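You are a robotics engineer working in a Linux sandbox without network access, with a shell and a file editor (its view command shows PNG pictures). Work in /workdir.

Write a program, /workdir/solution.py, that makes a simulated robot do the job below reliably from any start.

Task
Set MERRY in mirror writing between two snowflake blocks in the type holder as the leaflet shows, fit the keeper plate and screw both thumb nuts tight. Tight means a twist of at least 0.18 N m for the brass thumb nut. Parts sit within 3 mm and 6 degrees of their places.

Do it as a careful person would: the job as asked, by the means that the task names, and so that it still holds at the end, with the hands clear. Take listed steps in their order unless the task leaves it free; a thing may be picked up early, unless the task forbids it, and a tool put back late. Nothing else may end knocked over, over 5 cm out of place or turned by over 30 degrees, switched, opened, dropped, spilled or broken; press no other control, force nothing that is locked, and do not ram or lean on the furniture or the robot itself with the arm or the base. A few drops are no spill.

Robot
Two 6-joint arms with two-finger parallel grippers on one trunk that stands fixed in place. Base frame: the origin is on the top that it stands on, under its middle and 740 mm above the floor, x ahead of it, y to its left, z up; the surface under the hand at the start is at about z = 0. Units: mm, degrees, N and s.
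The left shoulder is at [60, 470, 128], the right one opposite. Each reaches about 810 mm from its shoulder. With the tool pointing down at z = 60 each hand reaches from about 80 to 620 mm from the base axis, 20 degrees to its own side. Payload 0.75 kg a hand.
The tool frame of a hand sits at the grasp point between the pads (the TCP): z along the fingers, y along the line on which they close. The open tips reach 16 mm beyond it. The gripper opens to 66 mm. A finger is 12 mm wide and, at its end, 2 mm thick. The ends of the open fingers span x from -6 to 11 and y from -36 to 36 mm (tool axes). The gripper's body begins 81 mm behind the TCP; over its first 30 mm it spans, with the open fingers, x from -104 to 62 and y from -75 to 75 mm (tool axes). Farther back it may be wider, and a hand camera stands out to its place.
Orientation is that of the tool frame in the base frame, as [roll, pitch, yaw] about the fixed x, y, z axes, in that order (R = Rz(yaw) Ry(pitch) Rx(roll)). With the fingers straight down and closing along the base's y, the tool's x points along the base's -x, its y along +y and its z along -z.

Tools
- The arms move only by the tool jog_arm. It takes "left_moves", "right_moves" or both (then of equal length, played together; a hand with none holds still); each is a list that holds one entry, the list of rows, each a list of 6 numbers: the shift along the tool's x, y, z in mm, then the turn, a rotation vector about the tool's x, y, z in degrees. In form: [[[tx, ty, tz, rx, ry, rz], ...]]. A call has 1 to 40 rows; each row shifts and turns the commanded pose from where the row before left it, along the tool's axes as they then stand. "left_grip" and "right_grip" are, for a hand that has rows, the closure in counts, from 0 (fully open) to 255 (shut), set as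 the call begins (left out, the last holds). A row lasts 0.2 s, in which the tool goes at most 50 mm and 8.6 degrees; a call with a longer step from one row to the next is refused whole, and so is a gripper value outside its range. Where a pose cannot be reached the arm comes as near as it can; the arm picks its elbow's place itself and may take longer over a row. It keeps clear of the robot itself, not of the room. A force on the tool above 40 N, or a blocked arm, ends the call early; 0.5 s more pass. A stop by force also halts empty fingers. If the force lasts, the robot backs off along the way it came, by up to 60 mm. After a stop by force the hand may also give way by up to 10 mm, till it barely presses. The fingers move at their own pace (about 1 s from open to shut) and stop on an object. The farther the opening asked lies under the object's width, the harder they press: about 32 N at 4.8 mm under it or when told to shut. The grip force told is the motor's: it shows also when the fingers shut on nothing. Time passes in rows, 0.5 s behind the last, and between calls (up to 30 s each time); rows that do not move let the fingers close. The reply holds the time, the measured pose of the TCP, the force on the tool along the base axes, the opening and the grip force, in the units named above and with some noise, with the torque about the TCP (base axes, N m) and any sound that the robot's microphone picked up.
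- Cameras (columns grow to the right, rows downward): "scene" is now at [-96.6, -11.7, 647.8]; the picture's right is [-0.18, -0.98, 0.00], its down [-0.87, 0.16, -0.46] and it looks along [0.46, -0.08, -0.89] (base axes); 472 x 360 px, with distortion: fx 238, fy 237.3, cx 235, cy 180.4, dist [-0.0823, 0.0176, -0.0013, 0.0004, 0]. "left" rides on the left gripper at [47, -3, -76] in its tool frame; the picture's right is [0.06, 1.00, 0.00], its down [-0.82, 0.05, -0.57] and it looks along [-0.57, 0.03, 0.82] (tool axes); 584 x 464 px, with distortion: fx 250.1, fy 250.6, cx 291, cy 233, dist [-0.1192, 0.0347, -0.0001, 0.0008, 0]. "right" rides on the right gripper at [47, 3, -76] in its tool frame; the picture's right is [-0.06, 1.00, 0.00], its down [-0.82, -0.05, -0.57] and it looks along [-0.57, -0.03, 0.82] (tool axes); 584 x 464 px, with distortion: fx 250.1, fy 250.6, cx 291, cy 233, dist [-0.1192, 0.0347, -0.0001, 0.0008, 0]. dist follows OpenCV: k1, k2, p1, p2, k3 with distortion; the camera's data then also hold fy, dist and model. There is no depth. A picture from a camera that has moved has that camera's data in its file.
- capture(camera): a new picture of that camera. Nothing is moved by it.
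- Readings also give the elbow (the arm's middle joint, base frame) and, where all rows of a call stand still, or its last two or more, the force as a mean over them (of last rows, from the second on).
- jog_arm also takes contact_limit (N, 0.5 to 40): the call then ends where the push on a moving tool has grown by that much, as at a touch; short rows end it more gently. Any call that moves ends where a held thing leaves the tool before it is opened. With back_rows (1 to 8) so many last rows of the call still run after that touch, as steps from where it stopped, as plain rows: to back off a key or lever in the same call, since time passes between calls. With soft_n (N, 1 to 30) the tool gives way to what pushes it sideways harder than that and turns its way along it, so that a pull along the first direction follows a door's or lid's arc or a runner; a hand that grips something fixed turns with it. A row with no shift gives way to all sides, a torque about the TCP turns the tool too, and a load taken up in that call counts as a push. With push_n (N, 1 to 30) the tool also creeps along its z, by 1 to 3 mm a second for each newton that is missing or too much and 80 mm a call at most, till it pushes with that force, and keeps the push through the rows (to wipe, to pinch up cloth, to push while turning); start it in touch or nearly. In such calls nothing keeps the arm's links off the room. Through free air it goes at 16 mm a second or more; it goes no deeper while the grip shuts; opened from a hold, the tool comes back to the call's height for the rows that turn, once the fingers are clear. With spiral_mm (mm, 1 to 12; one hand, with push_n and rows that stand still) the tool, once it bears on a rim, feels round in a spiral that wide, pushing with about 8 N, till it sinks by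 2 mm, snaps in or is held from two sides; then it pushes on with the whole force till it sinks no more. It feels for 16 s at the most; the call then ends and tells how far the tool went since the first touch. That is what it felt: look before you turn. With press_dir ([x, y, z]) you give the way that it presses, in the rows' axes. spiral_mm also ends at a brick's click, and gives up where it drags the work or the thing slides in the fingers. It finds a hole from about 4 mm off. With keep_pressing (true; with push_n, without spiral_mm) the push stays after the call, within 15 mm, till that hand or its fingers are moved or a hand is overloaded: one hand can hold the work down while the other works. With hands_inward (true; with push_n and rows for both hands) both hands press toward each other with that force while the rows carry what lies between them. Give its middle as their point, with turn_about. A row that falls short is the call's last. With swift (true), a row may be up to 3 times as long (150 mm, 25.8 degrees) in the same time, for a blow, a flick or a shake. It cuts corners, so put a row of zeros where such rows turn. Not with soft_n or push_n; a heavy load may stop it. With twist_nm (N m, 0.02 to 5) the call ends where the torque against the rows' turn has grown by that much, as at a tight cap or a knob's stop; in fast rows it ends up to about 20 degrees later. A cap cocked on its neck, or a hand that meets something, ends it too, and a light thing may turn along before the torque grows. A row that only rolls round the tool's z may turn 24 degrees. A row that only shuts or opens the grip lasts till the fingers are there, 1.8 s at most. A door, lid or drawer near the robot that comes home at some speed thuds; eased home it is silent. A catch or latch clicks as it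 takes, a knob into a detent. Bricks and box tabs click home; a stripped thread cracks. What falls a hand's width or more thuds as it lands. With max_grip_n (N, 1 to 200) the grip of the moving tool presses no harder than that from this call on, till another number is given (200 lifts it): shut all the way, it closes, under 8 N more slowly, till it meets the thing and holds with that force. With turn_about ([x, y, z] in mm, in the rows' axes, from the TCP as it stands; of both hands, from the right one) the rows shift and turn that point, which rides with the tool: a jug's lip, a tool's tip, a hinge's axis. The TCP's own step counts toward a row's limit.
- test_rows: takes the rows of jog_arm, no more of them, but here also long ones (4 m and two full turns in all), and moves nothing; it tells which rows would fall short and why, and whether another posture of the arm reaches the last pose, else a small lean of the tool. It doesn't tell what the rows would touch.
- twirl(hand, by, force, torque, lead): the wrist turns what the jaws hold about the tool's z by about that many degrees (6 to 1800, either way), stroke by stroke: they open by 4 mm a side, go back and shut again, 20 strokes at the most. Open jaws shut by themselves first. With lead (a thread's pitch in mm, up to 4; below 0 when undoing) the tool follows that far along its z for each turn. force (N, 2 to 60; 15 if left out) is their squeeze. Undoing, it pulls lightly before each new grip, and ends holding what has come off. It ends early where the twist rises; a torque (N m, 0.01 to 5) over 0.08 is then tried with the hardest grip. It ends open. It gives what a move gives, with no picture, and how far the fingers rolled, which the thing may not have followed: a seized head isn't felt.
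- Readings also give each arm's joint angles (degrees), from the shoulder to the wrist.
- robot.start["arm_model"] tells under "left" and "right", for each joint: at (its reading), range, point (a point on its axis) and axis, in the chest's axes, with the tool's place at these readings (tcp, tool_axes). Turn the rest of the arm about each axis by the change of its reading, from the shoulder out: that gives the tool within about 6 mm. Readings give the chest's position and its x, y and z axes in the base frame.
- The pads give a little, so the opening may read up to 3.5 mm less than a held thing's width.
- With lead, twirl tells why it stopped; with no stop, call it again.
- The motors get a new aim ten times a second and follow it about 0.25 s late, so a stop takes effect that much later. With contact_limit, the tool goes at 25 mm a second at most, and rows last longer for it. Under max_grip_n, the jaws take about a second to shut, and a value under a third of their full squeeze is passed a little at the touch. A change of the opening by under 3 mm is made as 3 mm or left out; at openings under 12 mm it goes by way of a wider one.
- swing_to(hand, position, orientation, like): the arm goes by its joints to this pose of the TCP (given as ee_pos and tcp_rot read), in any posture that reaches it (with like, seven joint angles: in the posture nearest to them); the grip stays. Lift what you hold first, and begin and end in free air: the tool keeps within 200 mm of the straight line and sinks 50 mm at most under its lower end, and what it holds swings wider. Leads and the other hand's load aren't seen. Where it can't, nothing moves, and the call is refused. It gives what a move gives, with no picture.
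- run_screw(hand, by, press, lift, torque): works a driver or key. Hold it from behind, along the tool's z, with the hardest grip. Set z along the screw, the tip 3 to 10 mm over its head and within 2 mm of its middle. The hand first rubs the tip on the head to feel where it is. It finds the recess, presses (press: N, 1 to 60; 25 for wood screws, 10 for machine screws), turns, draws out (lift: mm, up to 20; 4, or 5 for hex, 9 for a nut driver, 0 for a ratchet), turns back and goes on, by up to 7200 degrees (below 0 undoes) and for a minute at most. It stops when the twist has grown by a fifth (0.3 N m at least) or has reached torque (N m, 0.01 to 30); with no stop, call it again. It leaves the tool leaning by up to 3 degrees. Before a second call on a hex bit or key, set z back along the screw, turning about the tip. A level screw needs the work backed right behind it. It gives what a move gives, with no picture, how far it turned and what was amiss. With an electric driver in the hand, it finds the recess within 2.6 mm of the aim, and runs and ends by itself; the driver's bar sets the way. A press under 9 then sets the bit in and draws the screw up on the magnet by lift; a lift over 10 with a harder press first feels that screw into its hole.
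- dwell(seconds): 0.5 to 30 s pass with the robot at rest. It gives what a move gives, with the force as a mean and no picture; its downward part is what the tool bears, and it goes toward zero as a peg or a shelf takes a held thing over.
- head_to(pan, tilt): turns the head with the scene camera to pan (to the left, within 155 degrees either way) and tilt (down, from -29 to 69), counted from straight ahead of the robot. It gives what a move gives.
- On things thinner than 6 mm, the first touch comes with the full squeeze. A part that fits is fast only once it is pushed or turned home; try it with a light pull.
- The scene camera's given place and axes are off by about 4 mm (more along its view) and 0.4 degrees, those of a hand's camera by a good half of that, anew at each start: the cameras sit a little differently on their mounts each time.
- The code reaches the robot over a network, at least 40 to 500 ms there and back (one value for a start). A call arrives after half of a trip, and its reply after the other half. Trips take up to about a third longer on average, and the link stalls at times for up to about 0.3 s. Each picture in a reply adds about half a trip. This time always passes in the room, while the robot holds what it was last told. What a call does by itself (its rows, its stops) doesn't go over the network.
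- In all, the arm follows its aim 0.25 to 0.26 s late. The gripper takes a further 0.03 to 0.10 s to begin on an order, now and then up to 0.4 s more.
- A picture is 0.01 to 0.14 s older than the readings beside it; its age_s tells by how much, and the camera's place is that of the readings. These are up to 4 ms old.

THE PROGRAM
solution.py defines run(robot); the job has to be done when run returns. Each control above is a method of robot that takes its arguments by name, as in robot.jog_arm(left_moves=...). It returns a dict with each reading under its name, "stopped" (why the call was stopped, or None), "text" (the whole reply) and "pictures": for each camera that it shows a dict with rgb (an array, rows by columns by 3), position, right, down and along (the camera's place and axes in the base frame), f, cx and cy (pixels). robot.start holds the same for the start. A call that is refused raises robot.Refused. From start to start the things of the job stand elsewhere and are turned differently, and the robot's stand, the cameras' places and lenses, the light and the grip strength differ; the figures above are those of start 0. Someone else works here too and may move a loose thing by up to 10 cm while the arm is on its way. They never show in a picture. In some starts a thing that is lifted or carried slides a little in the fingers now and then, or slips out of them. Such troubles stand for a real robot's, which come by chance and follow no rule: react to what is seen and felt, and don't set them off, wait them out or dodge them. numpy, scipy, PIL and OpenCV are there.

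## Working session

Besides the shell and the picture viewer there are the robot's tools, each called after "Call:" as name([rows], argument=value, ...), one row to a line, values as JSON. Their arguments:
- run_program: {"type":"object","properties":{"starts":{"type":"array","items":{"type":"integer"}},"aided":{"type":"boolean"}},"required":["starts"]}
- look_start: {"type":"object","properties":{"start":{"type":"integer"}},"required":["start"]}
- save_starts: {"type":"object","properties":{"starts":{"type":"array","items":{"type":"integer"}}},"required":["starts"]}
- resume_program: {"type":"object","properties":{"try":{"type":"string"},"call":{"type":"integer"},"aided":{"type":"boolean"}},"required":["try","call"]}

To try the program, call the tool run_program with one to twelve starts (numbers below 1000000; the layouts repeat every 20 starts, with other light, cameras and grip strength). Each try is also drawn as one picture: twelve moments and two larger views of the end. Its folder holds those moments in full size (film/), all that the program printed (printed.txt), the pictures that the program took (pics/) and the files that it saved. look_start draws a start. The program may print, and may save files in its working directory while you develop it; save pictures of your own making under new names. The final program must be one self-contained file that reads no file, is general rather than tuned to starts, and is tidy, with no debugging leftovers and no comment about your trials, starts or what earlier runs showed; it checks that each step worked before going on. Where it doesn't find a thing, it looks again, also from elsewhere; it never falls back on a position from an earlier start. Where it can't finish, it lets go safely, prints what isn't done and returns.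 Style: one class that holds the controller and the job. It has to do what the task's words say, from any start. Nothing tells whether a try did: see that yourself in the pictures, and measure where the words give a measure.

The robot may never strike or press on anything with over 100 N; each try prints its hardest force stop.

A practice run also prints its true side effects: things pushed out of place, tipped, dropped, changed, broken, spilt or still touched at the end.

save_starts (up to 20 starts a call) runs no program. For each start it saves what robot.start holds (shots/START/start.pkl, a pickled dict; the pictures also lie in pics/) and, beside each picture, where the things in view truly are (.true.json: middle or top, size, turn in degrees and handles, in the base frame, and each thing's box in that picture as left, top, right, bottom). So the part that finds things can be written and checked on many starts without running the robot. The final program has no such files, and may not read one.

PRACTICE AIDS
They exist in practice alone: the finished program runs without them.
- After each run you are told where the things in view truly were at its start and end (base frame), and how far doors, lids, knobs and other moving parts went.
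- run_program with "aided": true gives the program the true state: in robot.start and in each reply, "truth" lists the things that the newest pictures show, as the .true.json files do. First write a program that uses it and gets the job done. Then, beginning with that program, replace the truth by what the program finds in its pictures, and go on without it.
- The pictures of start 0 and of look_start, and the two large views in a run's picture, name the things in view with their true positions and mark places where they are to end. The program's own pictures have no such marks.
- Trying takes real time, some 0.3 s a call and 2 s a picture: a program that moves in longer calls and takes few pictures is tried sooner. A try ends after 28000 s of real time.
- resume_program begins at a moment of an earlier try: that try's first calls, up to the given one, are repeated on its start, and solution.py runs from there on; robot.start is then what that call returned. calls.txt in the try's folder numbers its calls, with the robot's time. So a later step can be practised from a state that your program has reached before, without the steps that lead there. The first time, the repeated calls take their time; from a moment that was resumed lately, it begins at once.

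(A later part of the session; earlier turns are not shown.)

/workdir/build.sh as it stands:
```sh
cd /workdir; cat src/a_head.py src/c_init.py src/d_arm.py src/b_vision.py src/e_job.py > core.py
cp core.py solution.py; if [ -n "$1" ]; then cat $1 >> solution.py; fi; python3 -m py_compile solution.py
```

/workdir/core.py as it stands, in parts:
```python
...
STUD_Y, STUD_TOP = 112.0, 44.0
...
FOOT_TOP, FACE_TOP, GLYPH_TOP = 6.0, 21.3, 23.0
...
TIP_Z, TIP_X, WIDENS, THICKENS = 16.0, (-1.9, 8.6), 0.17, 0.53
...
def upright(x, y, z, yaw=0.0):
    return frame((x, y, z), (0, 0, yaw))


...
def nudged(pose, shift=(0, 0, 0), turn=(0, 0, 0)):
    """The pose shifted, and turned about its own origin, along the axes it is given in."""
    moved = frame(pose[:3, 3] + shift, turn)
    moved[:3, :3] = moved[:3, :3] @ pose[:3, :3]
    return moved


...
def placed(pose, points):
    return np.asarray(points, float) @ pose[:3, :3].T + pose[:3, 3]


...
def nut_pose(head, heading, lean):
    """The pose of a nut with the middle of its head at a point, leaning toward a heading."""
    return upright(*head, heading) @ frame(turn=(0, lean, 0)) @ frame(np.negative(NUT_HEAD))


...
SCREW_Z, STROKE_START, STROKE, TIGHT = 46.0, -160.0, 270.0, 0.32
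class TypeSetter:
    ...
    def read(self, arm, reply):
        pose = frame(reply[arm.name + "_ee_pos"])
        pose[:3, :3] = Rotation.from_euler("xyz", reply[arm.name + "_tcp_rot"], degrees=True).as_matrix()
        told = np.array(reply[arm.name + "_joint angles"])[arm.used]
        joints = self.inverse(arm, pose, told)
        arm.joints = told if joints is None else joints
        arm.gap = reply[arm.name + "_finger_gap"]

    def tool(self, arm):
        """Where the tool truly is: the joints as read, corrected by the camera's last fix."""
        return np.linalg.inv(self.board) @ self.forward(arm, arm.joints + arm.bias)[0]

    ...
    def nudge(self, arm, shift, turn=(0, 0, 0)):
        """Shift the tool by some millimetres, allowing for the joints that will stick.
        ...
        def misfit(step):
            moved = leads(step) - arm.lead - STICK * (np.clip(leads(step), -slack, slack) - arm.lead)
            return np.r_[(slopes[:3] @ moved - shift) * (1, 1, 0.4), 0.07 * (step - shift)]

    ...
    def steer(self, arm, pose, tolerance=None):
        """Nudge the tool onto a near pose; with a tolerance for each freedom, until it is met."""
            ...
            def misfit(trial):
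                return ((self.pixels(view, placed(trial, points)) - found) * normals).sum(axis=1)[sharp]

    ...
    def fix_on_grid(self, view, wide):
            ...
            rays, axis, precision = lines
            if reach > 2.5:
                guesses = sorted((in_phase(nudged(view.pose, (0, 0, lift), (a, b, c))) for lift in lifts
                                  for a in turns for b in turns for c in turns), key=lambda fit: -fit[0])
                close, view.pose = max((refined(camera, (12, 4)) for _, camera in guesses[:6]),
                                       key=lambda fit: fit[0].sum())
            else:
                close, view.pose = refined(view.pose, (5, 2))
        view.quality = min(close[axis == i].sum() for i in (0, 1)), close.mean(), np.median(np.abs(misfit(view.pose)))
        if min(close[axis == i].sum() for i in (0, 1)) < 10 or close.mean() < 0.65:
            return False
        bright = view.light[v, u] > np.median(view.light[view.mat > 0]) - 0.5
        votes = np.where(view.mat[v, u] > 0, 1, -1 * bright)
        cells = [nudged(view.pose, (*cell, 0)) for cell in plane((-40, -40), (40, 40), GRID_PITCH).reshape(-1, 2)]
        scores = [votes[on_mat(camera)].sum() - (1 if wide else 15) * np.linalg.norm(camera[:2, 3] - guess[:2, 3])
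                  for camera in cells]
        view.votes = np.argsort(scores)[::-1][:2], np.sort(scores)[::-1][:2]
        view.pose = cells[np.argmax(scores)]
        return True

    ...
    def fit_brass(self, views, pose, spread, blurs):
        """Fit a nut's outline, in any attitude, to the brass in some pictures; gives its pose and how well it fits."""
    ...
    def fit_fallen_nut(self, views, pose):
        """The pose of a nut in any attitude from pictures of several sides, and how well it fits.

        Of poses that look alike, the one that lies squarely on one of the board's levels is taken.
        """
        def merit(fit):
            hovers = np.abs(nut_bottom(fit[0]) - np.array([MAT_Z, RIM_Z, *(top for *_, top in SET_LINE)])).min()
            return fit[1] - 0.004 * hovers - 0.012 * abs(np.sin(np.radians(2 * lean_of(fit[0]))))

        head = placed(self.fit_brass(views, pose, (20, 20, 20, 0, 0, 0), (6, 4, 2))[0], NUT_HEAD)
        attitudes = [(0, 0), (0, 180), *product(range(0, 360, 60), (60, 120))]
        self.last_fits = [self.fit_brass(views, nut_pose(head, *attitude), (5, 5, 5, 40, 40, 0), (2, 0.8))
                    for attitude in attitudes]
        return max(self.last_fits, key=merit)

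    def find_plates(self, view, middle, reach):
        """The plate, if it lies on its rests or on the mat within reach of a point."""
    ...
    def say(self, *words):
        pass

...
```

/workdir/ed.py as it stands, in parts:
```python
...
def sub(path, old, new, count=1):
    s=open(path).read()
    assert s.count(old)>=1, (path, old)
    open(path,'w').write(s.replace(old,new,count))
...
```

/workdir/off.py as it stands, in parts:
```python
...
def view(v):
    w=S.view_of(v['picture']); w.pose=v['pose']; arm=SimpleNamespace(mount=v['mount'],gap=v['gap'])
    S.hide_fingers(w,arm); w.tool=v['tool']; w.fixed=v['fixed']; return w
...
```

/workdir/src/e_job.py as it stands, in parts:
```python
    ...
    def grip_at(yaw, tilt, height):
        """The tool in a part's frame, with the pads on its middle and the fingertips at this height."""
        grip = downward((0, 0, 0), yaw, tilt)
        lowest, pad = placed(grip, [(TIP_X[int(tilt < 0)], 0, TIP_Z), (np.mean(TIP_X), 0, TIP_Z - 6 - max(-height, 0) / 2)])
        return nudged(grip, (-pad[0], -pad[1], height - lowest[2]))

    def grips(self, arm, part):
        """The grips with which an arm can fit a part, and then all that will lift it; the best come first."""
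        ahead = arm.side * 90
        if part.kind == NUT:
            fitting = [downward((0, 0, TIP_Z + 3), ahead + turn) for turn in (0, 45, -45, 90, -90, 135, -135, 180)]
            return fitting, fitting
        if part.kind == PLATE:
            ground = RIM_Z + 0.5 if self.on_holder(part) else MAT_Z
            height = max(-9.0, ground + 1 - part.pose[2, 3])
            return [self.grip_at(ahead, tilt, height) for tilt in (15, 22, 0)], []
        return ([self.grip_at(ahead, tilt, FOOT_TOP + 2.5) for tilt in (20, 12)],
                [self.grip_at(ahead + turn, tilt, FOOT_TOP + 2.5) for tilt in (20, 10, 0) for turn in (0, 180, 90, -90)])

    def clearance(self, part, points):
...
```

```bash
cd /workdir && sed -n 281,550p src/e_job.py; cat dev.py
```

```text
        for spare, (tool, tilt), arm in product((3, 1.5, 0.3), self.turning_grips(nut.pose), self.arms):
            if self.has_room(arm, nut, tool, spare):
                grip = np.linalg.inv(nut.pose) @ tool
                back = self.place_for(arm, nut, grip, tilt)
                if back is not None:
                    return arm, grip, back
        self.forget(nut)
        raise RuntimeError("there is no room to grip the fallen thumb nut")

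    def turn_up(self, nut):
        """Lay a fallen nut on a free spot of the mat, up to a quarter turn nearer to upright, and look at it again."""
        self.examine(nut)
        arm, grip, back = self.plan_turn(nut)
        self.say("turn", arm.name, lean_of(nut.pose @ grip), lean_of(back), back[:3, 3], yaw_of(nut.pose @ grip @ frame(turn=(0, 180, 0))))
        self.take(arm, nut, grip, back)
        self.put_down(arm, check=False)
        self.forget(self.loose[-1])
        self.survey(NUT, back[:2, 3])

    def fetch(self, arm, kind, goal):
        """Get a part of this kind into the hand, with a grip that suits its goal."""
        for _ in range(6):
            part = self.search(kind)
            if part.kind == FALLEN_NUT:
                self.turn_up(part)
                continue
            if kind in (SNOWFLAKE, PLATE) and abs(yaw_of(part.pose)) > 90:
                part.pose = part.pose @ upright(0, 0, 0, 180)
            for grip in self.grips(arm, part)[0]:
                if self.has_room(arm, part, part.pose @ grip) and self.has_room(arm, part, goal @ grip):
                    return self.take(arm, part, grip, part.pose)
            self.shift(arm, part)
        raise RuntimeError(f"the {kind} cannot be gripped as it is needed")

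    def free_hands(self):
        """Put down what a hand still holds, lift the hands clear, and look where a lost part has gone."""
        for arm in self.arms:
            if arm.load and self.grips_width(arm, arm.load.kind):
                self.put_down(arm, check=False)
            lost, arm.load, tool = arm.load, None, self.tool(arm)
            if arm.shut:
                self.set_gap(arm, np.clip(arm.gap + 14, OPENINGS[SNOWFLAKE], FULL_GAP))
            if tool[2, 3] < TRAVEL_Z - 5:
                self.move(arm, nudged(tool, (0, 0, TRAVEL_Z - tool[2, 3])))
            if lost:
                self.survey(lost.kind, tool[:2, 3])

    # ------------------------------------------------------------------ the blocks

    @staticmethod
    def entering(x, y, z, lean=ENTRY_LEAN):
        """A block's pose as it leans toward the robot, its lower edge at height z."""
        return frame((x - FOOT_HALF[0], y, z), (0, -lean, 0)) @ frame((FOOT_HALF[0], 0, 0))

    def insert_block(self, arm, slot):
        """Dip the held block's near edge into the holder, draw it to the wall till it sinks in, and slide it home."""
        def at(*place):
            return self.holding(arm, self.entering(*place))

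        def short_of(*place):
            return offset(at(*place), self.tool(arm))

        entry = min(slot + 2.5, SLOTS[-1])
        self.travel(arm, at(3, slot + 5, 44))
        self.check_hold(arm)
        for _ in range(4):
            self.move(arm, at(3.5, slot + 3.5, 26), 10)
            self.check_hold(arm)
            self.steer(arm, at(3, entry, RIM_Z + 2.5), (1.2, 0.8, 1.5, 1.5, 1.2, 0.5))
            self.say("  over", short_of(3, entry, RIM_Z + 2.5))
            for _ in range(3):
                self.steer(arm, at(2.5, entry, RIM_Z - 3.5))
                self.say("  dip ", short_of(0, entry, FLOOR_Z))
                if short_of(0, entry, RIM_Z)[2] < -1.5:
                    break
            for _ in range(5):
                self.steer(arm, at(-0.8, entry, FLOOR_Z - 0.5))
                self.say("  wall", short_of(0, entry, FLOOR_Z))
                if short_of(0, entry, FLOOR_Z)[0] < 0.5 and short_of(0, entry, FLOOR_Z)[2] < 1.2:
                    break
            self.check_hold(arm)
            miss = short_of(0, slot, FLOOR_Z)
            self.say("  seen", miss)
            if abs(miss[0]) < 1.2 and miss[2] < 2:
                self.steer(arm, at(0, slot, FLOOR_Z + 0.5), (2, 0.6, 2, 9, 9, 9))
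                self.say("  slid", short_of(0, slot, FLOOR_Z))
                return self.release(arm)
        raise RuntimeError(f"the {arm.load.kind} does not go into the holder")

    def read_line(self, expected):
        """How many blocks stand rightly in the holder, counted from its start, and what else stands on it."""
        best = -1, []
        for x, y, z in ((0, 5, 100), (-25, 0, 115), (25, 10, 115)):
            self.travel(self.left, downward((x, y, z), 90, 20))
            view = self.look(self.left)
            blocks = list(filter(self.on_holder, self.find_blocks(view, (0, 0), np.array([40, 95]), FLOOR_Z)))
            self.say("line", view.fixed, [(b.kind[:2], round(b.score, 2), *offset(np.eye(4), b.pose)[[0, 1, 5]].round(1).tolist()) for b in sorted(blocks, key=lambda b: b.pose[1, 3])])
            count = 0
            for kind, slot in zip(LINE, SLOTS):
                right = [block for block in blocks if block.kind == kind
                         and abs(block.pose[0, 3]) < 1.6 and abs(block.pose[1, 3] - slot) < 2
                         and abs(wrapped(yaw_of(block.pose), 180 if kind == SNOWFLAKE else 360)) < 3]
                if not right:
                    break
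                count, blocks = count + 1, [block for block in blocks if block is not right[0]]
            if view.fixed and (count, -len(blocks)) > (best[0], -len(best[1])):
                best = count, blocks
            if best[0] >= expected and not best[1]:
                break
        if best[0] < 0:
            raise RuntimeError("the holder cannot be made out")
        return best

    def set_line(self):
        """Set block after block; one that stands wrongly on the holder is taken off first."""
        for _ in range(3 * len(LINE)):
            self.count, strays = self.read_line(self.count)
            if strays:
                self.shift(self.left, max(strays, key=lambda block: block.pose[1, 3]))
            elif self.count == len(LINE):
                return
            else:
                self.fetch(self.left, LINE[self.count], upright(0, SLOTS[self.count], FLOOR_Z))
                self.insert_block(self.left, SLOTS[self.count])
                self.count += 1
        raise RuntimeError("the blocks do not stay in their places")

    # ------------------------------------------------------------------ the plate and the nuts

    def slip_over_studs(self, arm, y, holes):
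        """Bring the held part's holes over the studs and let it down a little way on them."""
        top = upright(0, y, STUD_TOP)
        self.travel(arm, self.holding(arm, nudged(top, (0, 0, 18))))
        self.check_hold(arm)
        for aim in ((0, 0), (0, 0), (1, 0), (-1, 0), (0, 1), (0, -1)):
            self.move(arm, self.holding(arm, nudged(top, (*aim, 5))), 10)
            lowering, stalls, height = False, 0, np.inf
            for _ in range(12):
                pose = self.check_hold(arm)
                misses = placed(pose, holes) - placed(top, holes) - (*aim, 0)
                stalls = stalls + 1 if lowering and misses[:, 2].max() > height - 1 else 0
                height = misses[:, 2].max()
                self.say("  holes", misses.round(1).tolist(), lowering, stalls)
                if height < -4:
                    return
                if stalls > 4:
                    break
                lowering = lowering or np.linalg.norm(misses[:, :2], axis=1).max() < 0.8
                error = offset(pose, nudged(top, (*aim, 2)))
                if lowering:
                    error[2:5] = -3.5 * (stalls < 2), 0, 0
                self.nudge(arm, error[:3], error[3:] * (np.abs(error[3:]) > ((1, 2, 0.25) if len(holes) > 1 else (2, 2, 99))))
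        raise RuntimeError(f"the {arm.load.kind} does not go over the studs")

    def plate_on_holder(self, arm):
        """The pose of the plate where it lies on the holder or hangs on the studs, or None."""
        self.travel(arm, downward((0, -10, 120), arm.side * 90, 20))
        view = self.look(arm)
        if not view.fixed:
            raise RuntimeError("the holder cannot be made out")
        pose, score = max((self.fit_part(view, PLATE, upright(0, 0, z), (2, 2, 3, 2, 2, 1))
                           for z in np.linspace(REST_Z, STUD_TOP, 4)), key=lambda fit: fit[1])
        self.say("plate", score, offset(upright(0, 0, REST_Z), pose))
        return pose if score > 0.7 else None

    def fit_plate(self):
        """Lay the plate over the studs; where it does not sink onto the holder, it is lifted and laid anew."""
        arm = self.right
        for _ in range(4):
            pose = self.plate_on_holder(arm)
            if pose is not None:
                self.loose = [part for part in self.loose if part.kind != PLATE]
                if (np.abs(offset(upright(0, 0, REST_Z), pose)) < (2, 2, 1.5, 1, 3, 1.5)).all():
                    return
                self.loose.append(SimpleNamespace(kind=PLATE, pose=pose))
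            self.fetch(arm, PLATE, upright(0, 0, REST_Z + 12))
            self.slip_over_studs(arm, 0, [(0, -STUD_Y, 0), (0, STUD_Y, 0)])
            for _ in range(3):
                plate = (self.tool(arm) @ arm.load.held)[:3, 3]
                fall = min(placed(self.tool(arm), (TIP_X[0], 0, TIP_Z))[2] - RIM_Z - 2, plate[2] - REST_Z)
                if fall > 1.5:
                    self.nudge(arm, (*-plate[:2], -min(fall, 5)))
            self.say("  release", offset(np.eye(4), self.tool(arm) @ arm.load.held))
            self.release(arm)
        raise RuntimeError("the keeper plate does not lie on the holder")

    def nut_on_stud(self, arm, y):
        """The pose of the nut that the hand's camera shows on a stud, or None."""
        view = self.look(arm)
        pose, score = max((self.fit_part(view, NUT, upright(0, y, z), (1, 1, 3, 0, 0, 0)) for z in (25, 30, 35)),
                          key=lambda fit: fit[1])
        self.say("  nut", view.fixed, score, pose[:3, 3], "tool", view.tool[:3, 3])
        return pose if score > 0.55 and apart(pose, upright(0, y, 0)) < 2.5 else None

    def screw_nut(self, arm, y):
        """Run a nut down its stud stroke by stroke, then tighten it in small steps by the wrist's twist."""
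        idle = [0.0]
        for _ in range(16):
            self.roll(arm, STROKE_START - arm.spin * arm.joints[5], 23)
            nut = self.nut_on_stud(arm, y)
            if nut is None:
                raise RuntimeError("the thumb nut is not on its stud")
            self.steer(arm, nudged(self.tool(arm), (*nut[:2, 3], SCREW_Z) - self.tool(arm)[:3, 3]), (1.3, 1.3, 2, 9, 9, 9))
            self.set_gap(arm, 0)
            if not self.grips_width(arm, NUT):
                raise RuntimeError("the fingers have missed the thumb nut on its stud")
            if nut[2, 3] > REST_Z + PLATE_THICK + 3.5:
                self.nudge(arm, (0, 0, -1.5))
            stopped, twist = self.roll(arm, STROKE, twist_nm=0.1)
            self.say("  stroke", stopped, twist, arm.gap, arm.joints[5])
            if not stopped:
                idle.append(twist)
            goal = TIGHT + np.clip(np.median(idle), 0, 0.15)
            while stopped and twist < goal and arm.spin * arm.joints[5] < STROKE_START + STROKE + 55:
                twist = self.roll(arm, 3)[1]
                self.say("    twist", twist, goal, arm.joints[5])
            self.set_gap(arm, OPENINGS[NUT])
            if stopped and twist >= goal:
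                nut = self.nut_on_stud(arm, y)
                if nut is not None and nut[2, 3] < REST_Z + PLATE_THICK + 2:
                    return
        raise RuntimeError("the thumb nut does not come tight on the plate")

    def fit_nut(self, arm):
        """Put a nut on the stud at this arm's side, unless one is there, and screw it tight."""
        y = arm.side * STUD_Y
        self.set_gap(arm, OPENINGS[NUT])
        self.travel(arm, downward((0, y, SCREW_Z + 20), arm.side * 90))
        if self.nut_on_stud(arm, y) is None:
            self.fetch(arm, NUT, upright(0, y, REST_Z + PLATE_THICK))
            self.slip_over_studs(arm, y, [(0, 0, 0)])
            self.release(arm)
        self.screw_nut(arm, y)

    # ------------------------------------------------------------------ the job

    def say(self, *words):
        pass

    def persist(self, step):
        """Carry out a step, and begin it anew where something goes wrong; True if it is done."""
        for _ in range(12):
            try:
                self.free_hands()
                step()
                return True
            except Exception as trouble:
                print(f"Trouble: {trouble}")
                self.say("TROUBLE", trouble if isinstance(trouble, RuntimeError) else __import__("traceback").format_exc())
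        return False

    def run(self):
        steps = {"finding the board": self.get_ready, "setting the blocks": self.set_line,
                 "fitting the keeper plate": self.fit_plate,
                 "tightening the right thumb nut": lambda: self.fit_nut(self.right),
                 "tightening the left thumb nut": lambda: self.fit_nut(self.left)}
        left = list(steps)
        while left and self.persist(steps[left[0]]):
            left.pop(0)
        self.persist(lambda: [self.park(arm) for arm in self.arms if not arm.parked])
        print("Not done: " + ", ".join(left) if left else "Done.")
        self.say("END", left)


def run(robot):
    TypeSetter(robot).run()


import pickle as _pickle
np.set_printoptions(suppress=True, precision=1, linewidth=220)


class Dev(TypeSetter):
    def __init__(self, robot):
        self.out = open("out.txt", "w")
        self.views = []
        self.jogs = []
        self.calls = 0
        self.last = robot.start
        dev = self

        class Proxy:
            start = robot.start
            Refused = robot.Refused

            def __getattr__(self, name):
                def call(**kw):
                    r = getattr(robot, name)(**kw)
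                    dev.calls += 1
                    dev.last = {**dev.last, **r}
                    if name == "capture":
                        dev.picture = r["pictures"][kw["camera"]]
                    if r.get("stopped") and "torque grew" not in r["stopped"]:
                        dev.say("!!", name, [l for l in r["text"].split("\n") if not l.startswith(("left", "right", "chest", "head", "time"))])
                    elif "sound" in r["text"] or "heard" in r["text"] or "short" in r["text"]:
                        dev.say("!!", name, [l for l in r["text"].split("\n") if not l.startswith(("left", "right", "chest", "head", "time"))])
                    return r
                return call
        super().__init__(Proxy())

    def say(self, *words):
        print(f"[{self.calls} v{len(self.views) - 1}]", *[f"{w:.2f}" if isinstance(w, float) else str(w).replace("np.float64", "") for w in words], file=self.out, flush=True)

    def jog(self, arm, commands, **options):
        import sys
        rec = dict(call=self.calls, arm=arm.name, who=sys._getframe(1).f_code.co_name, q0=arm.joints.copy(), lead=arm.lead.copy(), c0=arm.command.copy(),
                   c1=commands[-1].copy() if commands else arm.command.copy(), n=len(commands), load=arm.load.kind if arm.load else None)
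        try:
            return super().jog(arm, commands, **options)
        finally:
            rec.update(q1=arm.joints.copy(), force=self.last.get(arm.name + "_force"))
            self.jogs.append(rec)

    def look(self, arm):
        before, calls = self.tool(arm), self.calls
        view = super().look(arm)
        jump = offset(before, view.tool)
        votes = getattr(view, "votes", None)
        if np.abs(jump).max() > 4 or self.calls > calls + 1 or votes is not None and (votes[0][0] != 12 or votes[1][0] - votes[1][1] < 60):
            self.say("LOOK", len(self.views), jump, votes, self.calls - calls, self.board[:3, 3], getattr(view, "quality", None))
        self.views.append(dict(call=self.calls, arm=arm.name, picture=self.picture, pose=view.pose, tool=view.tool, fixed=view.fixed,
                               gap=arm.gap, mount=arm.mount, bias=arm.bias, board=self.board, truth=self.last.get("truth")))
        if not view.fixed:
            self.say("NOFIX", getattr(view, "quality", None))
        return view


def run(robot):
    dev = Dev(robot)
    try:
        dev.run()
    except Exception:
        import traceback
        dev.say(traceback.format_exc())
    _pickle.dump((dev.jogs, {k: v for k, v in robot.start.items() if k != "pictures"}), open("jogs.pkl", "wb"))
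    _pickle.dump(dev.views, open("views.pkl", "wb"))
```

```bash
cd /workdir && grep -n -B8 -A22 "missed the keeper" runs/026_start42/out.txt | cut -c1-220; echo ------; grep -n -B8 -A25 "!! jog_arm" runs/026_start51/out.txt | cut -c1-220
```

```text
119-[269 v71]   holes [[0.1, -0.4, -4.8], [0.7, -0.4, -2.1]] True 0
120-[271 v72]    face 47.20 True 0.92 0 [-0.   0.   0.  -0.   0.1 -0. ]
121-[271 v72]   holes [[0.8, 0.7, -6.9], [0.8, 0.7, -2.1]] True 1
122-[273 v73]    face 47.20 True 0.93 0 [ 0.   0.1 -0.  -0.  -0.  -0. ]
123-[273 v73]   holes [[0.3, -0.1, -10.7], [0.8, -0.2, -5.9]] True 0
124-[275 v73]   release [ 0.6  0.2 31.   1.5 -0.  -0.2]
125-[279 v74] plate 0.95 [0.3 0.4 9.7 3.6 4.7 0.2]
126-[288 v77] grip keeper plate 55.10 True 0.72 [-4.1 -1.5  0.8 -0.2  0.7 -0.4]
127:[288 v77] TROUBLE the fingers have missed the keeper plate
128-[292 v78] plate 0.94 [-0.1  1.   0.3 -0.1  0.5  0.1]
129-[296 v79]   nut True 0.23 [  -0.4 -110.4   28.7] tool [   0.8 -113.4   65.2]
130-[300 v80] ring [ -40. -216.] 0.91 0.69
131-[300 v80] ring [  29. -215.] 0.90 0.68
132-[303 v81] ring [  30.1 -215.1] 0.89 0.58
133-[303 v81] ring [ -40.9 -213.1] 0.86 0.52
134-[305 v82] ring [  29.9 -215. ] 0.86 0.49
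135-[309 v83] grip thumb nut 26.90 True 0.89 [-0.2  0.4  2.3  0.  -0.2 -0.1]
136-[309 v83]    face 26.90 True 0.90 0 [-0.1  0.1  0.1 -0.   0.2  0. ]
137-[312 v84]    face 26.90 True 0.83 0 [-0.1 -0.2 -1.1  0.8  0.1 -0. ]
138-[314 v85]    face 26.90 True 0.85 0 [ 0.1  0.2  0.2  0.4 -0.4 -0. ]
139-[314 v85]   holes [[-0.6, 0.5, 5.5]] False 0
140-[316 v86]    face 26.90 True 0.86 0 [-0.   0.2  0.2  0.2 -0.   0. ]
141-[316 v86]   holes [[0.2, 0.3, 2.7]] True 0
142-[318 v87]    face 26.90 True 0.80 0 [ 0.2  0.2  0.3  0.1 -0.7 -0. ]
143-[318 v87]   holes [[0.2, -0.0, -0.4]] True 0
144-[320 v88]    face 26.90 True 0.90 0 [ 0.1  0.  -0.1  0.2 -0.4 -0. ]
145-[320 v88]   holes [[0.3, 0.2, -3.7]] True 0
146-[322 v89]    face 26.90 True 0.84 0 [0.1 0.1 0.2 0.2 0.2 0. ]
147-[322 v89]   holes [[0.2, 0.1, -7.2]] True 0
148-[325 v90]   nut True 0.83 [  -0.8 -112.5   30.2] tool [  -0.3 -113.3   51.2]
149-[330 v90]   stroke False -0.01 26.50 110.34
------
94-[252 v58]   wall [-1.   0.   0.7 -0.1 -0.6 -0.1]
95-[253 v59]    face 20.90 True 0.97 0 [-0.   0.   0.1 -0.   0.   0.1]
96-[253 v59]   seen [-0.6  0.3  0.5 -0.1 -0.5  0.2]
97-[253 v59]   slid [-0.6  0.3  0.5 -0.1 -0.5  0.2]
98-[257 v60] line True [('sn', (0.96), -0.5, -66.7, 180.0), ('M', (0.98), -0.7, -44.8, -0.0), ('E', (0.98), -0.6, -23.1, -0.0), ('R', (0.98), -0.5, -1.1, 0.3), ('R', (0.98), -0.5, 20.7, 0.3), ('Y', (0.98), -0.7, 42.6, -0
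99-[260 v61] plate 0.61 [ 1.  12.6 38.6  0.3  0.8  0.1]
100-[269 v64] grip keeper plate 47.30 True 0.97 [-0.2 -0.7  0.7 -0.1  0.1 -0.2]
101-[269 v64]    face 47.30 True 0.97 0 [ 0.   0.1 -0.  -0.1 -0.1 -0. ]
102:[270 v64] !! jog_arm ['stopped in row 4 (right hand): the held thing left the tool; the commanded pose is now the measured one']
103-[270 v64] TROUBLE stopped in row 4 (right hand): the held thing left the tool; the commanded pose is now the measured one
104-[276 v66] plate 0.55 [ 0.9 19.2 39.   0.7  2.9  0.1]
105-[285 v69] grip keeper plate 47.10 True 0.97 [-0.1  0.1  1.4 -0.2 -0.1  0.1]
106-[285 v69]    face 47.10 True 0.97 0 [-0.   0.1 -0.  -0.   0.  -0. ]
107-[289 v70]    face 47.10 True 0.92 0 [ 0.   0.  -0.1  0.1 -0.1 -0. ]
108-[291 v71]    face 47.10 True 0.88 0 [-0. -0. -0.  0. -0.  0.]
109-[291 v71]   holes [[0.0, -0.1, 5.2], [-0.1, -0.1, 5.8]] False 0
110-[293 v72]    face 47.10 True 0.89 0 [0. 0. 0. 0. 0. 0.]
111-[293 v72]   holes [[0.5, 0.3, 1.5], [0.7, 0.3, 2.3]] True 0
112-[295 v73]    face 47.10 True 0.89 0 [-0.  -0.1 -0.   0.  -0.  -0. ]
113-[295 v73]   holes [[0.2, -0.2, -2.0], [0.6, -0.2, -1.0]] True 0
114-[297 v74]    face 47.10 True 0.92 0 [ 0. -0.  0.  0.  0.  0.]
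115-[297 v74]   holes [[0.7, -0.2, -6.3], [0.9, -0.2, -5.5]] True 0
116-[300 v74]   release [ 0.7  0.5 33.2  0.9 -0.1 -0.2]
117-[304 v75] plate 0.89 [-1.2  0.3  0.1  0.3  1.2 -0. ]
118-[308 v76]   nut True 0.24 [   0.3 -112.2   30.1] tool [   1.5 -111.6   66.5]
119-[312 v77] ring [ -40. -215.] 0.91 0.67
120-[312 v77] ring [  29. -215.] 0.94 0.71
121-[315 v78] ring [ -40.  -215.1] 0.94 0.49
122-[315 v78] ring [  30.  -215.1] 0.90 0.51
123-[317 v79] ring [  30. -215.] 0.89 0.50
124-[321 v80] grip thumb nut 27.00 True 0.86 [-0.2  0.7  1.1 -0.  -0.2 -0.1]
125-[321 v80]    face 27.00 True 0.87 0 [-0.   0.3  0.4  0.4  0.4 -0. ]
126-[324 v81]    face 27.00 True 0.78 0 [-0.1  0.1 -0.4  0.6 -0.  -0. ]
127-[326 v82]    face 27.00 True 0.82 0 [0.  0.2 0.3 0.4 0.1 0. ]
```

```bash
cd /workdir && grep -n -B8 -A45 "v100\] !! jog_arm" runs/026_start48/out.txt | cut -c1-220; cat runs/026_start48/printed.txt; cat runs/026_start51/printed.txt; ls runs/026_start48
```

```text
166-[404 v95] ring [ -40.2 -215. ] 0.81 0.43
167-[408 v96] grip thumb nut 26.90 True 0.82 [-0.2 -0.   1.2 -0.1 -0.2  0.1]
168-[408 v96]    face 26.90 True 0.81 0 [-0.1  0.4  0.5  0.3  1.  -0. ]
169-[412 v97]    face 26.90 True 0.83 0 [ 0.2 -0.2 -1.6  1.3 -0.9 -0. ]
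170-[420 v98] ring [-71. -30.] 0.84 0.56
171-[422 v99] ring [-70.9 -30.3] 0.75 0.40
172-[426 v100] grip thumb nut 26.90 True 0.77 [ 0.  -0.2  0.3 -0.1 -0.2 -0.1]
173-[426 v100]    face 26.90 True 0.79 0 [-0.1  0.2 -0.3 -0.   0.7 -0. ]
174:[428 v100] !! jog_arm ['stopped in row 8 (left hand): the held thing left the tool; the commanded pose is now the measured one']
175-[428 v100] TROUBLE stopped in row 8 (left hand): the held thing left the tool; the commanded pose is now the measured one
176-[432 v101] ring [-59.3   9.8] 0.73 0.41
177-[432 v101] ring [-21.3 209.8] 0.43 0.45
178-[432 v101] ring [-25.3 206.8] 0.52 0.50
179-[432 v101] ring [-24.3 209.8] 0.43 0.51
180-[432 v101] ring [-21.3 206.8] 0.49 0.48
181-[432 v101] ring [-25.3 213.8] 0.45 0.49
182-[432 v101] ring [-22.3 203.8] 0.44 0.42
183-[432 v101] ring [-25.3 216.8] 0.33 0.42
184-[432 v101] ring [-27.3 209.8] 0.46 0.49
185-[436 v102]   nut True 0.21 [ -0.5 111.6  26.7] tool [ -0.8 112.3  64.1]
186-[440 v103] ring [-63.    1.6] 0.73 0.69
187-[442 v104] ring [-63.2   1.1] 0.66 0.39
188-[446 v105] grip thumb nut 26.60 True 0.68 [ 1.1  0.7 -1.4 -0.  -0.  -0. ]
189-[446 v105]    face 26.60 True 0.70 9 [ 0.1  0.4 -0.4  0.7  0.2  0. ]
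190-[448 v105] !! jog_arm ['stopped in row 4 (left hand): the held thing left the tool; the commanded pose is now the measured one']
191-[448 v105] TROUBLE stopped in row 4 (left hand): the held thing left the tool; the commanded pose is now the measured one
192-[452 v106] ring [-107.3   53.7] 0.80 0.87
193-[456 v107]   nut True 0.19 [  0.1 113.   24.6] tool [ -0.6 112.9  64.4]
194-[468 v110] examine 3 0.98 [-107.6   53.    17.2] 179.14 9.50
195-[468 v110] turn left 180.00 179.14 [-82.5  -4.9  23.2] -20.44
196-[478 v113] grip fallen thumb nut 25.20 True 1.00 [ 0.1  0.6  0.3  0.2 -0.4  0.2]
197-[478 v113]    face 25.20 True 1.00 0 [0. 0. 0. 0. 0. 0.]
198-[489 v114] ring [-82.   -4.9] 0.85 0.93
199-[499 v117] examine 3 0.98 [-81.2  -3.6  16.4] 179.25 8.75
200-[499 v117] turn left 145.00 102.72 [-78.5  -1.1  24.1] -0.00
201-[510 v120] grip fallen thumb nut 25.20 True 1.00 [-1.1  0.   1.6 -0.2 -0.3 -0.1]
202-[510 v120]    face 25.20 True 1.00 0 [0. 0. 0. 0. 0. 0.]
203-[521 v121] ring [-86.   -7.1] 0.44 0.44
204-[531 v124] examine 3 0.98 [-82.9  -4.9  20.6] 99.81 6.40
205-[531 v124] turn right 145.00 21.81 [-85.9  -8.4  11. ] -131.87
206-[540 v127] grip fallen thumb nut 25.20 True 1.00 [ 0.6 -0.1 -0.6 -0.2  0.  -0. ]
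207-[540 v127]    face 25.20 True 1.00 0 [0. 0. 0. 0. 0. 0.]
208-[551 v128] ring [-86.   -6.4] 0.92 0.70
209-[555 v129] ring [-85.3  -7. ] 0.72 0.55
210-[557 v130] ring [-85.3  -6.1] 0.75 0.52
211-[561 v131] grip thumb nut 24.80 True 0.76 [-0.  -0.1  1.2 -0.1 -0.   0. ]
212-[561 v131]    face 24.80 True 0.77 0 [-0.3  0.2 -0.1  0.4  1.1  0. ]
213-[564 v132]    face 24.80 True 0.72 9 [ 0.2  0.6 -0.8 -0.1 -0.7 -0. ]
214-[566 v133]    face 24.80 True 0.75 0 [-0.   0.3 -0.3  0.3 -0.6 -0. ]
215-[566 v133]   holes [[-0.5, 0.9, 4.5]] False 0
216-[568 v134]    face 24.80 True 0.75 9 [ 0.1 -0.6  0.7 -1.1 -0.4  0. ]
217-[568 v134]   holes [[-0.4, 0.6, 1.3]] False 0
218-[570 v135]    face 24.80 True 0.76 0 [ 0.   0.1 -0.2  0.1  0.5 -0. ]
219-[570 v135]   holes [[0.4, -0.6, -2.5]] True 0
Trouble: the M is no longer where it was seen
Trouble: stopped in row 8 (left hand): the held thing left the tool; the commanded pose is now the measured one
Trouble: stopped in row 4 (left hand): the held thing left the tool; the commanded pose is now the measured one
Done.
Trouble: stopped in row 4 (right hand): the held thing left the tool; the commanded pose is now the measured one
Done.
calls.txt
film
film.png
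jogs.pkl
out.txt
pics
printed.txt
solution.py
views.pkl
```

```bash
cd /workdir && cp -r src tmp/src_bak4 && cat ed.py && cat > strip.py <<'EOF'
"""core.py (with logging) -> final.py (without)."""
import re
s = open("core.py").read()
s = s.replace("    def say(self, *words):\n        pass\n\n", "")
s = "".join(l for l in s.splitlines(True) if not l.lstrip().startswith("self.say(") and not l.rstrip().endswith("#DEV"))
open("final.py", "w").write(s)
for i, l in enumerate(s.splitlines(), 1):
    if len(l) > 120 or l != l.rstrip():
        print(i, len(l), l)
EOF
python3 - <<'EOF'
from ed import *
sub(V, "np.median(np.abs(misfit(view.pose)))\n", "np.median(np.abs(misfit(view.pose)))  #DEV\n")
sub(V, "np.sort(scores)[::-1][:2]\n", "np.sort(scores)[::-1][:2]  #DEV\n")
sub(V, """        self.last_fits = [self.fit_brass(views, nut_pose(head, *attitude), (5, 5, 5, 40, 40, 0), (2, 0.8))
                    for attitude in attitudes]
        return max(self.last_fits, key=merit)
""", """        fits = [self.fit_brass(views, nut_pose(head, *attitude), (5, 5, 5, 40, 40, 0), (2, 0.8))
                for attitude in attitudes]
        self.last_fits = fits  #DEV
        return max(fits, key=merit)
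""")
EOF
sh build.sh && python3 strip.py; python3 -m pyflakes final.py; python3 -m pycodestyle --max-line-length=120 final.py; grep -n "Refused" final.py
```

```text
H,V,J,I,A=('/workdir/src/'+n for n in ('a_head.py','b_vision.py','e_job.py','c_init.py','d_arm.py'))
def sub(path, old, new, count=1):
    s=open(path).read()
    assert s.count(old)>=1, (path, old)
    open(path,'w').write(s.replace(old,new,count))
def between(path, start, end, new):
    s=open(path).read()
    a=s.index(start); b=s.index(end,a)
    open(path,'w').write(s[:a]+new+s[b:])
1005 124         lowest, pad = placed(grip, [(TIP_X[int(tilt < 0)], 0, TIP_Z), (np.mean(TIP_X), 0, TIP_Z - 6 - max(-height, 0) / 2)])
1019 121                 [self.grip_at(ahead + turn, tilt, FOOT_TOP + 2.5) for tilt in (20, 10, 0) for turn in (0, 180, 90, -90)])
1332 126                 self.nudge(arm, error[:3], error[3:] * (np.abs(error[3:]) > ((1, 2, 0.25) if len(holes) > 1 else (2, 2, 99))))
1380 123             self.steer(arm, nudged(self.tool(arm), (*nut[:2, 3], SCREW_Z) - self.tool(arm)[:3, 3]), (1.3, 1.3, 2, 9, 9, 9))
python3.13: No module named pyflakes
python3.13: No module named pycodestyle
```

```bash
cd /workdir && python3 - <<'EOF'
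from ed import *
sub(J, """        lowest, pad = placed(grip, [(TIP_X[int(tilt < 0)], 0, TIP_Z), (np.mean(TIP_X), 0, TIP_Z - 6 - max(-height, 0) / 2)])
""", """        lowest = placed(grip, (TIP_X[int(tilt < 0)], 0, TIP_Z))
        pad = placed(grip, (np.mean(TIP_X), 0, TIP_Z - 6 - max(-height, 0) / 2))
""")
sub(J, """        return ([self.grip_at(ahead, tilt, FOOT_TOP + 2.5) for tilt in (20, 12)],
                [self.grip_at(ahead + turn, tilt, FOOT_TOP + 2.5) for tilt in (20, 10, 0) for turn in (0, 180, 90, -90)])
""", """        height = FOOT_TOP + 2.5
        return ([self.grip_at(ahead, tilt, height) for tilt in (20, 12)],
                [self.grip_at(ahead + turn, tilt, height) for tilt in (20, 10, 0) for turn in (0, 180, 90, -90)])
""")
sub(J, """                self.nudge(arm, error[:3], error[3:] * (np.abs(error[3:]) > ((1, 2, 0.25) if len(holes) > 1 else (2, 2, 99))))
""", """                self.nudge(arm, error[:3], error[3:] * (np.abs(error[3:]) > free_turn))
""")
sub(J, """        top = upright(0, y, STUD_TOP)
""", """        top, free_turn = upright(0, y, STUD_TOP), (1, 2, 0.25) if len(holes) > 1 else (2, 2, 180)
""")
sub(J, """            self.steer(arm, nudged(self.tool(arm), (*nut[:2, 3], SCREW_Z) - self.tool(arm)[:3, 3]), (1.3, 1.3, 2, 9, 9, 9))
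""", """            centred = self.tool(arm)
            centred[:3, 3] = *nut[:2, 3], SCREW_Z
            self.steer(arm, centred, (1.3, 1.3, 2, 9, 9, 9))
""")
s=open(I).read()
if not s.endswith("\n\n"): open(I,"w").write(s+"\n")
s=open(A).read()
if not s.endswith("\n\n"): open(A,"w").write(s+"\n")
EOF
sh build.sh && python3 strip.py && python3 - <<'EOF'
import re,ast
s=open('/workdir/final.py').read()
t=ast.parse(s)
names=[]
for n in t.body:
    if isinstance(n,ast.Assign):
        for x in ast.walk(n.targets[0]):
            if isinstance(x,ast.Name): names.append(x.id)
    elif isinstance(n,ast.FunctionDef): names.append(n.name)
    elif isinstance(n,ast.ClassDef): names+= [m.name for m in n.body if isinstance(m,ast.FunctionDef)]
for n in names:
    if len(re.findall(r'\b'+n+r'\b',s))<2: print('unused',n)
# unused locals
for f in ast.walk(t):
    if isinstance(f,ast.FunctionDef):
        st={x.id for x in ast.walk(f) if isinstance(x,ast.Name) and isinstance(x.ctx,ast.Store)}|{a.arg for a in f.args.args}
        ld={x.id for x in ast.walk(f) if isinstance(x,ast.Name) and isinstance(x.ctx,ast.Load)}
        u=st-ld-{'_','self'}
        if u: print(f.name,u)
print(len(s.splitlines()))
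print(re.findall(r'\n\n\n    ',s))
EOF
grep -n "# ---" -B2 -A2 final.py | head -60
```

```text
unused __init__
1441
['\n\n\n    ']
216-        self.head_down = np.concatenate([rim, mouth], axis=1)
217-
218:    # ------------------------------------------------------------------ the arms
219-
220-    def new_arm(self, name, share):
--
445-        return view
446-
447:    # ------------------------------------------------------------------ pictures
448-
449-    def view_of(self, picture):
--
572-        return np.linalg.inv(tool) @ arm.told_mount, share
573-
574:    # ------------------------------------------------------------------ the board
575-
576-    @staticmethod
--
702-        return True
703-
704:    # ------------------------------------------------------------------ the parts
705-
706-    @staticmethod
--
914-
915-
916:    # ------------------------------------------------------------------ getting ready
917-
918-    def calibrate(self, arm):
--
943-        raise RuntimeError("the board is not in sight")
944-
945:    # ------------------------------------------------------------------ loose parts
946-
947-    @staticmethod
--
1236-                self.survey(lost.kind, tool[:2, 3])
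1237-
1238:    # ------------------------------------------------------------------ the blocks
1239-
1240-    @staticmethod
--
1310-        raise RuntimeError("the blocks do not stay in their places")
1311-
1312:    # ------------------------------------------------------------------ the plate and the nuts
1313-
1314-    def slip_over_studs(self, arm, y, holes):
--
1413-        self.screw_nut(arm, y)
1414-
1415:    # ------------------------------------------------------------------ the job
1416-
1417-    def persist(self, step):
```

```bash
cd /workdir && python3 - <<'EOF'
from ed import *
s=open(V).read().rstrip("\n")+"\n"; open(V,"w").write(s)
s=open(J).read().lstrip("\n"); open(J,"w").write("\n"+s)
EOF
sh build.sh && python3 strip.py && cp final.py solution.py && python3 -m py_compile solution.py && grep -c "say(" solution.py; python3 - <<'EOF'
import re
s=open('/workdir/solution.py').read()
print(re.findall(r'\n\n\n    ',s)); print(s[-1300:])
EOF
cp solution.py tmp/final_v1.py
```

```text
0
[]
on_stud(arm, y) is None:
            self.fetch(arm, NUT, upright(0, y, REST_Z + PLATE_THICK))
            self.slip_over_studs(arm, y, [(0, 0, 0)])
            self.release(arm)
        self.screw_nut(arm, y)

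    # ------------------------------------------------------------------ the job

    def persist(self, step):
        """Carry out a step, and begin it anew where something goes wrong; True if it is done."""
        for _ in range(12):
            try:
                self.free_hands()
                step()
                return True
            except Exception as trouble:
                print(f"Trouble: {trouble}")
        return False

    def run(self):
        steps = {"finding the board": self.get_ready, "setting the blocks": self.set_line,
                 "fitting the keeper plate": self.fit_plate,
                 "tightening the right thumb nut": lambda: self.fit_nut(self.right),
                 "tightening the left thumb nut": lambda: self.fit_nut(self.left)}
        left = list(steps)
        while left and self.persist(steps[left[0]]):
            left.pop(0)
        self.persist(lambda: [self.park(arm) for arm in self.arms if not arm.parked])
        print("Not done: " + ", ".join(left) if left else "Done.")


def run(robot):
    TypeSetter(robot).run()
```

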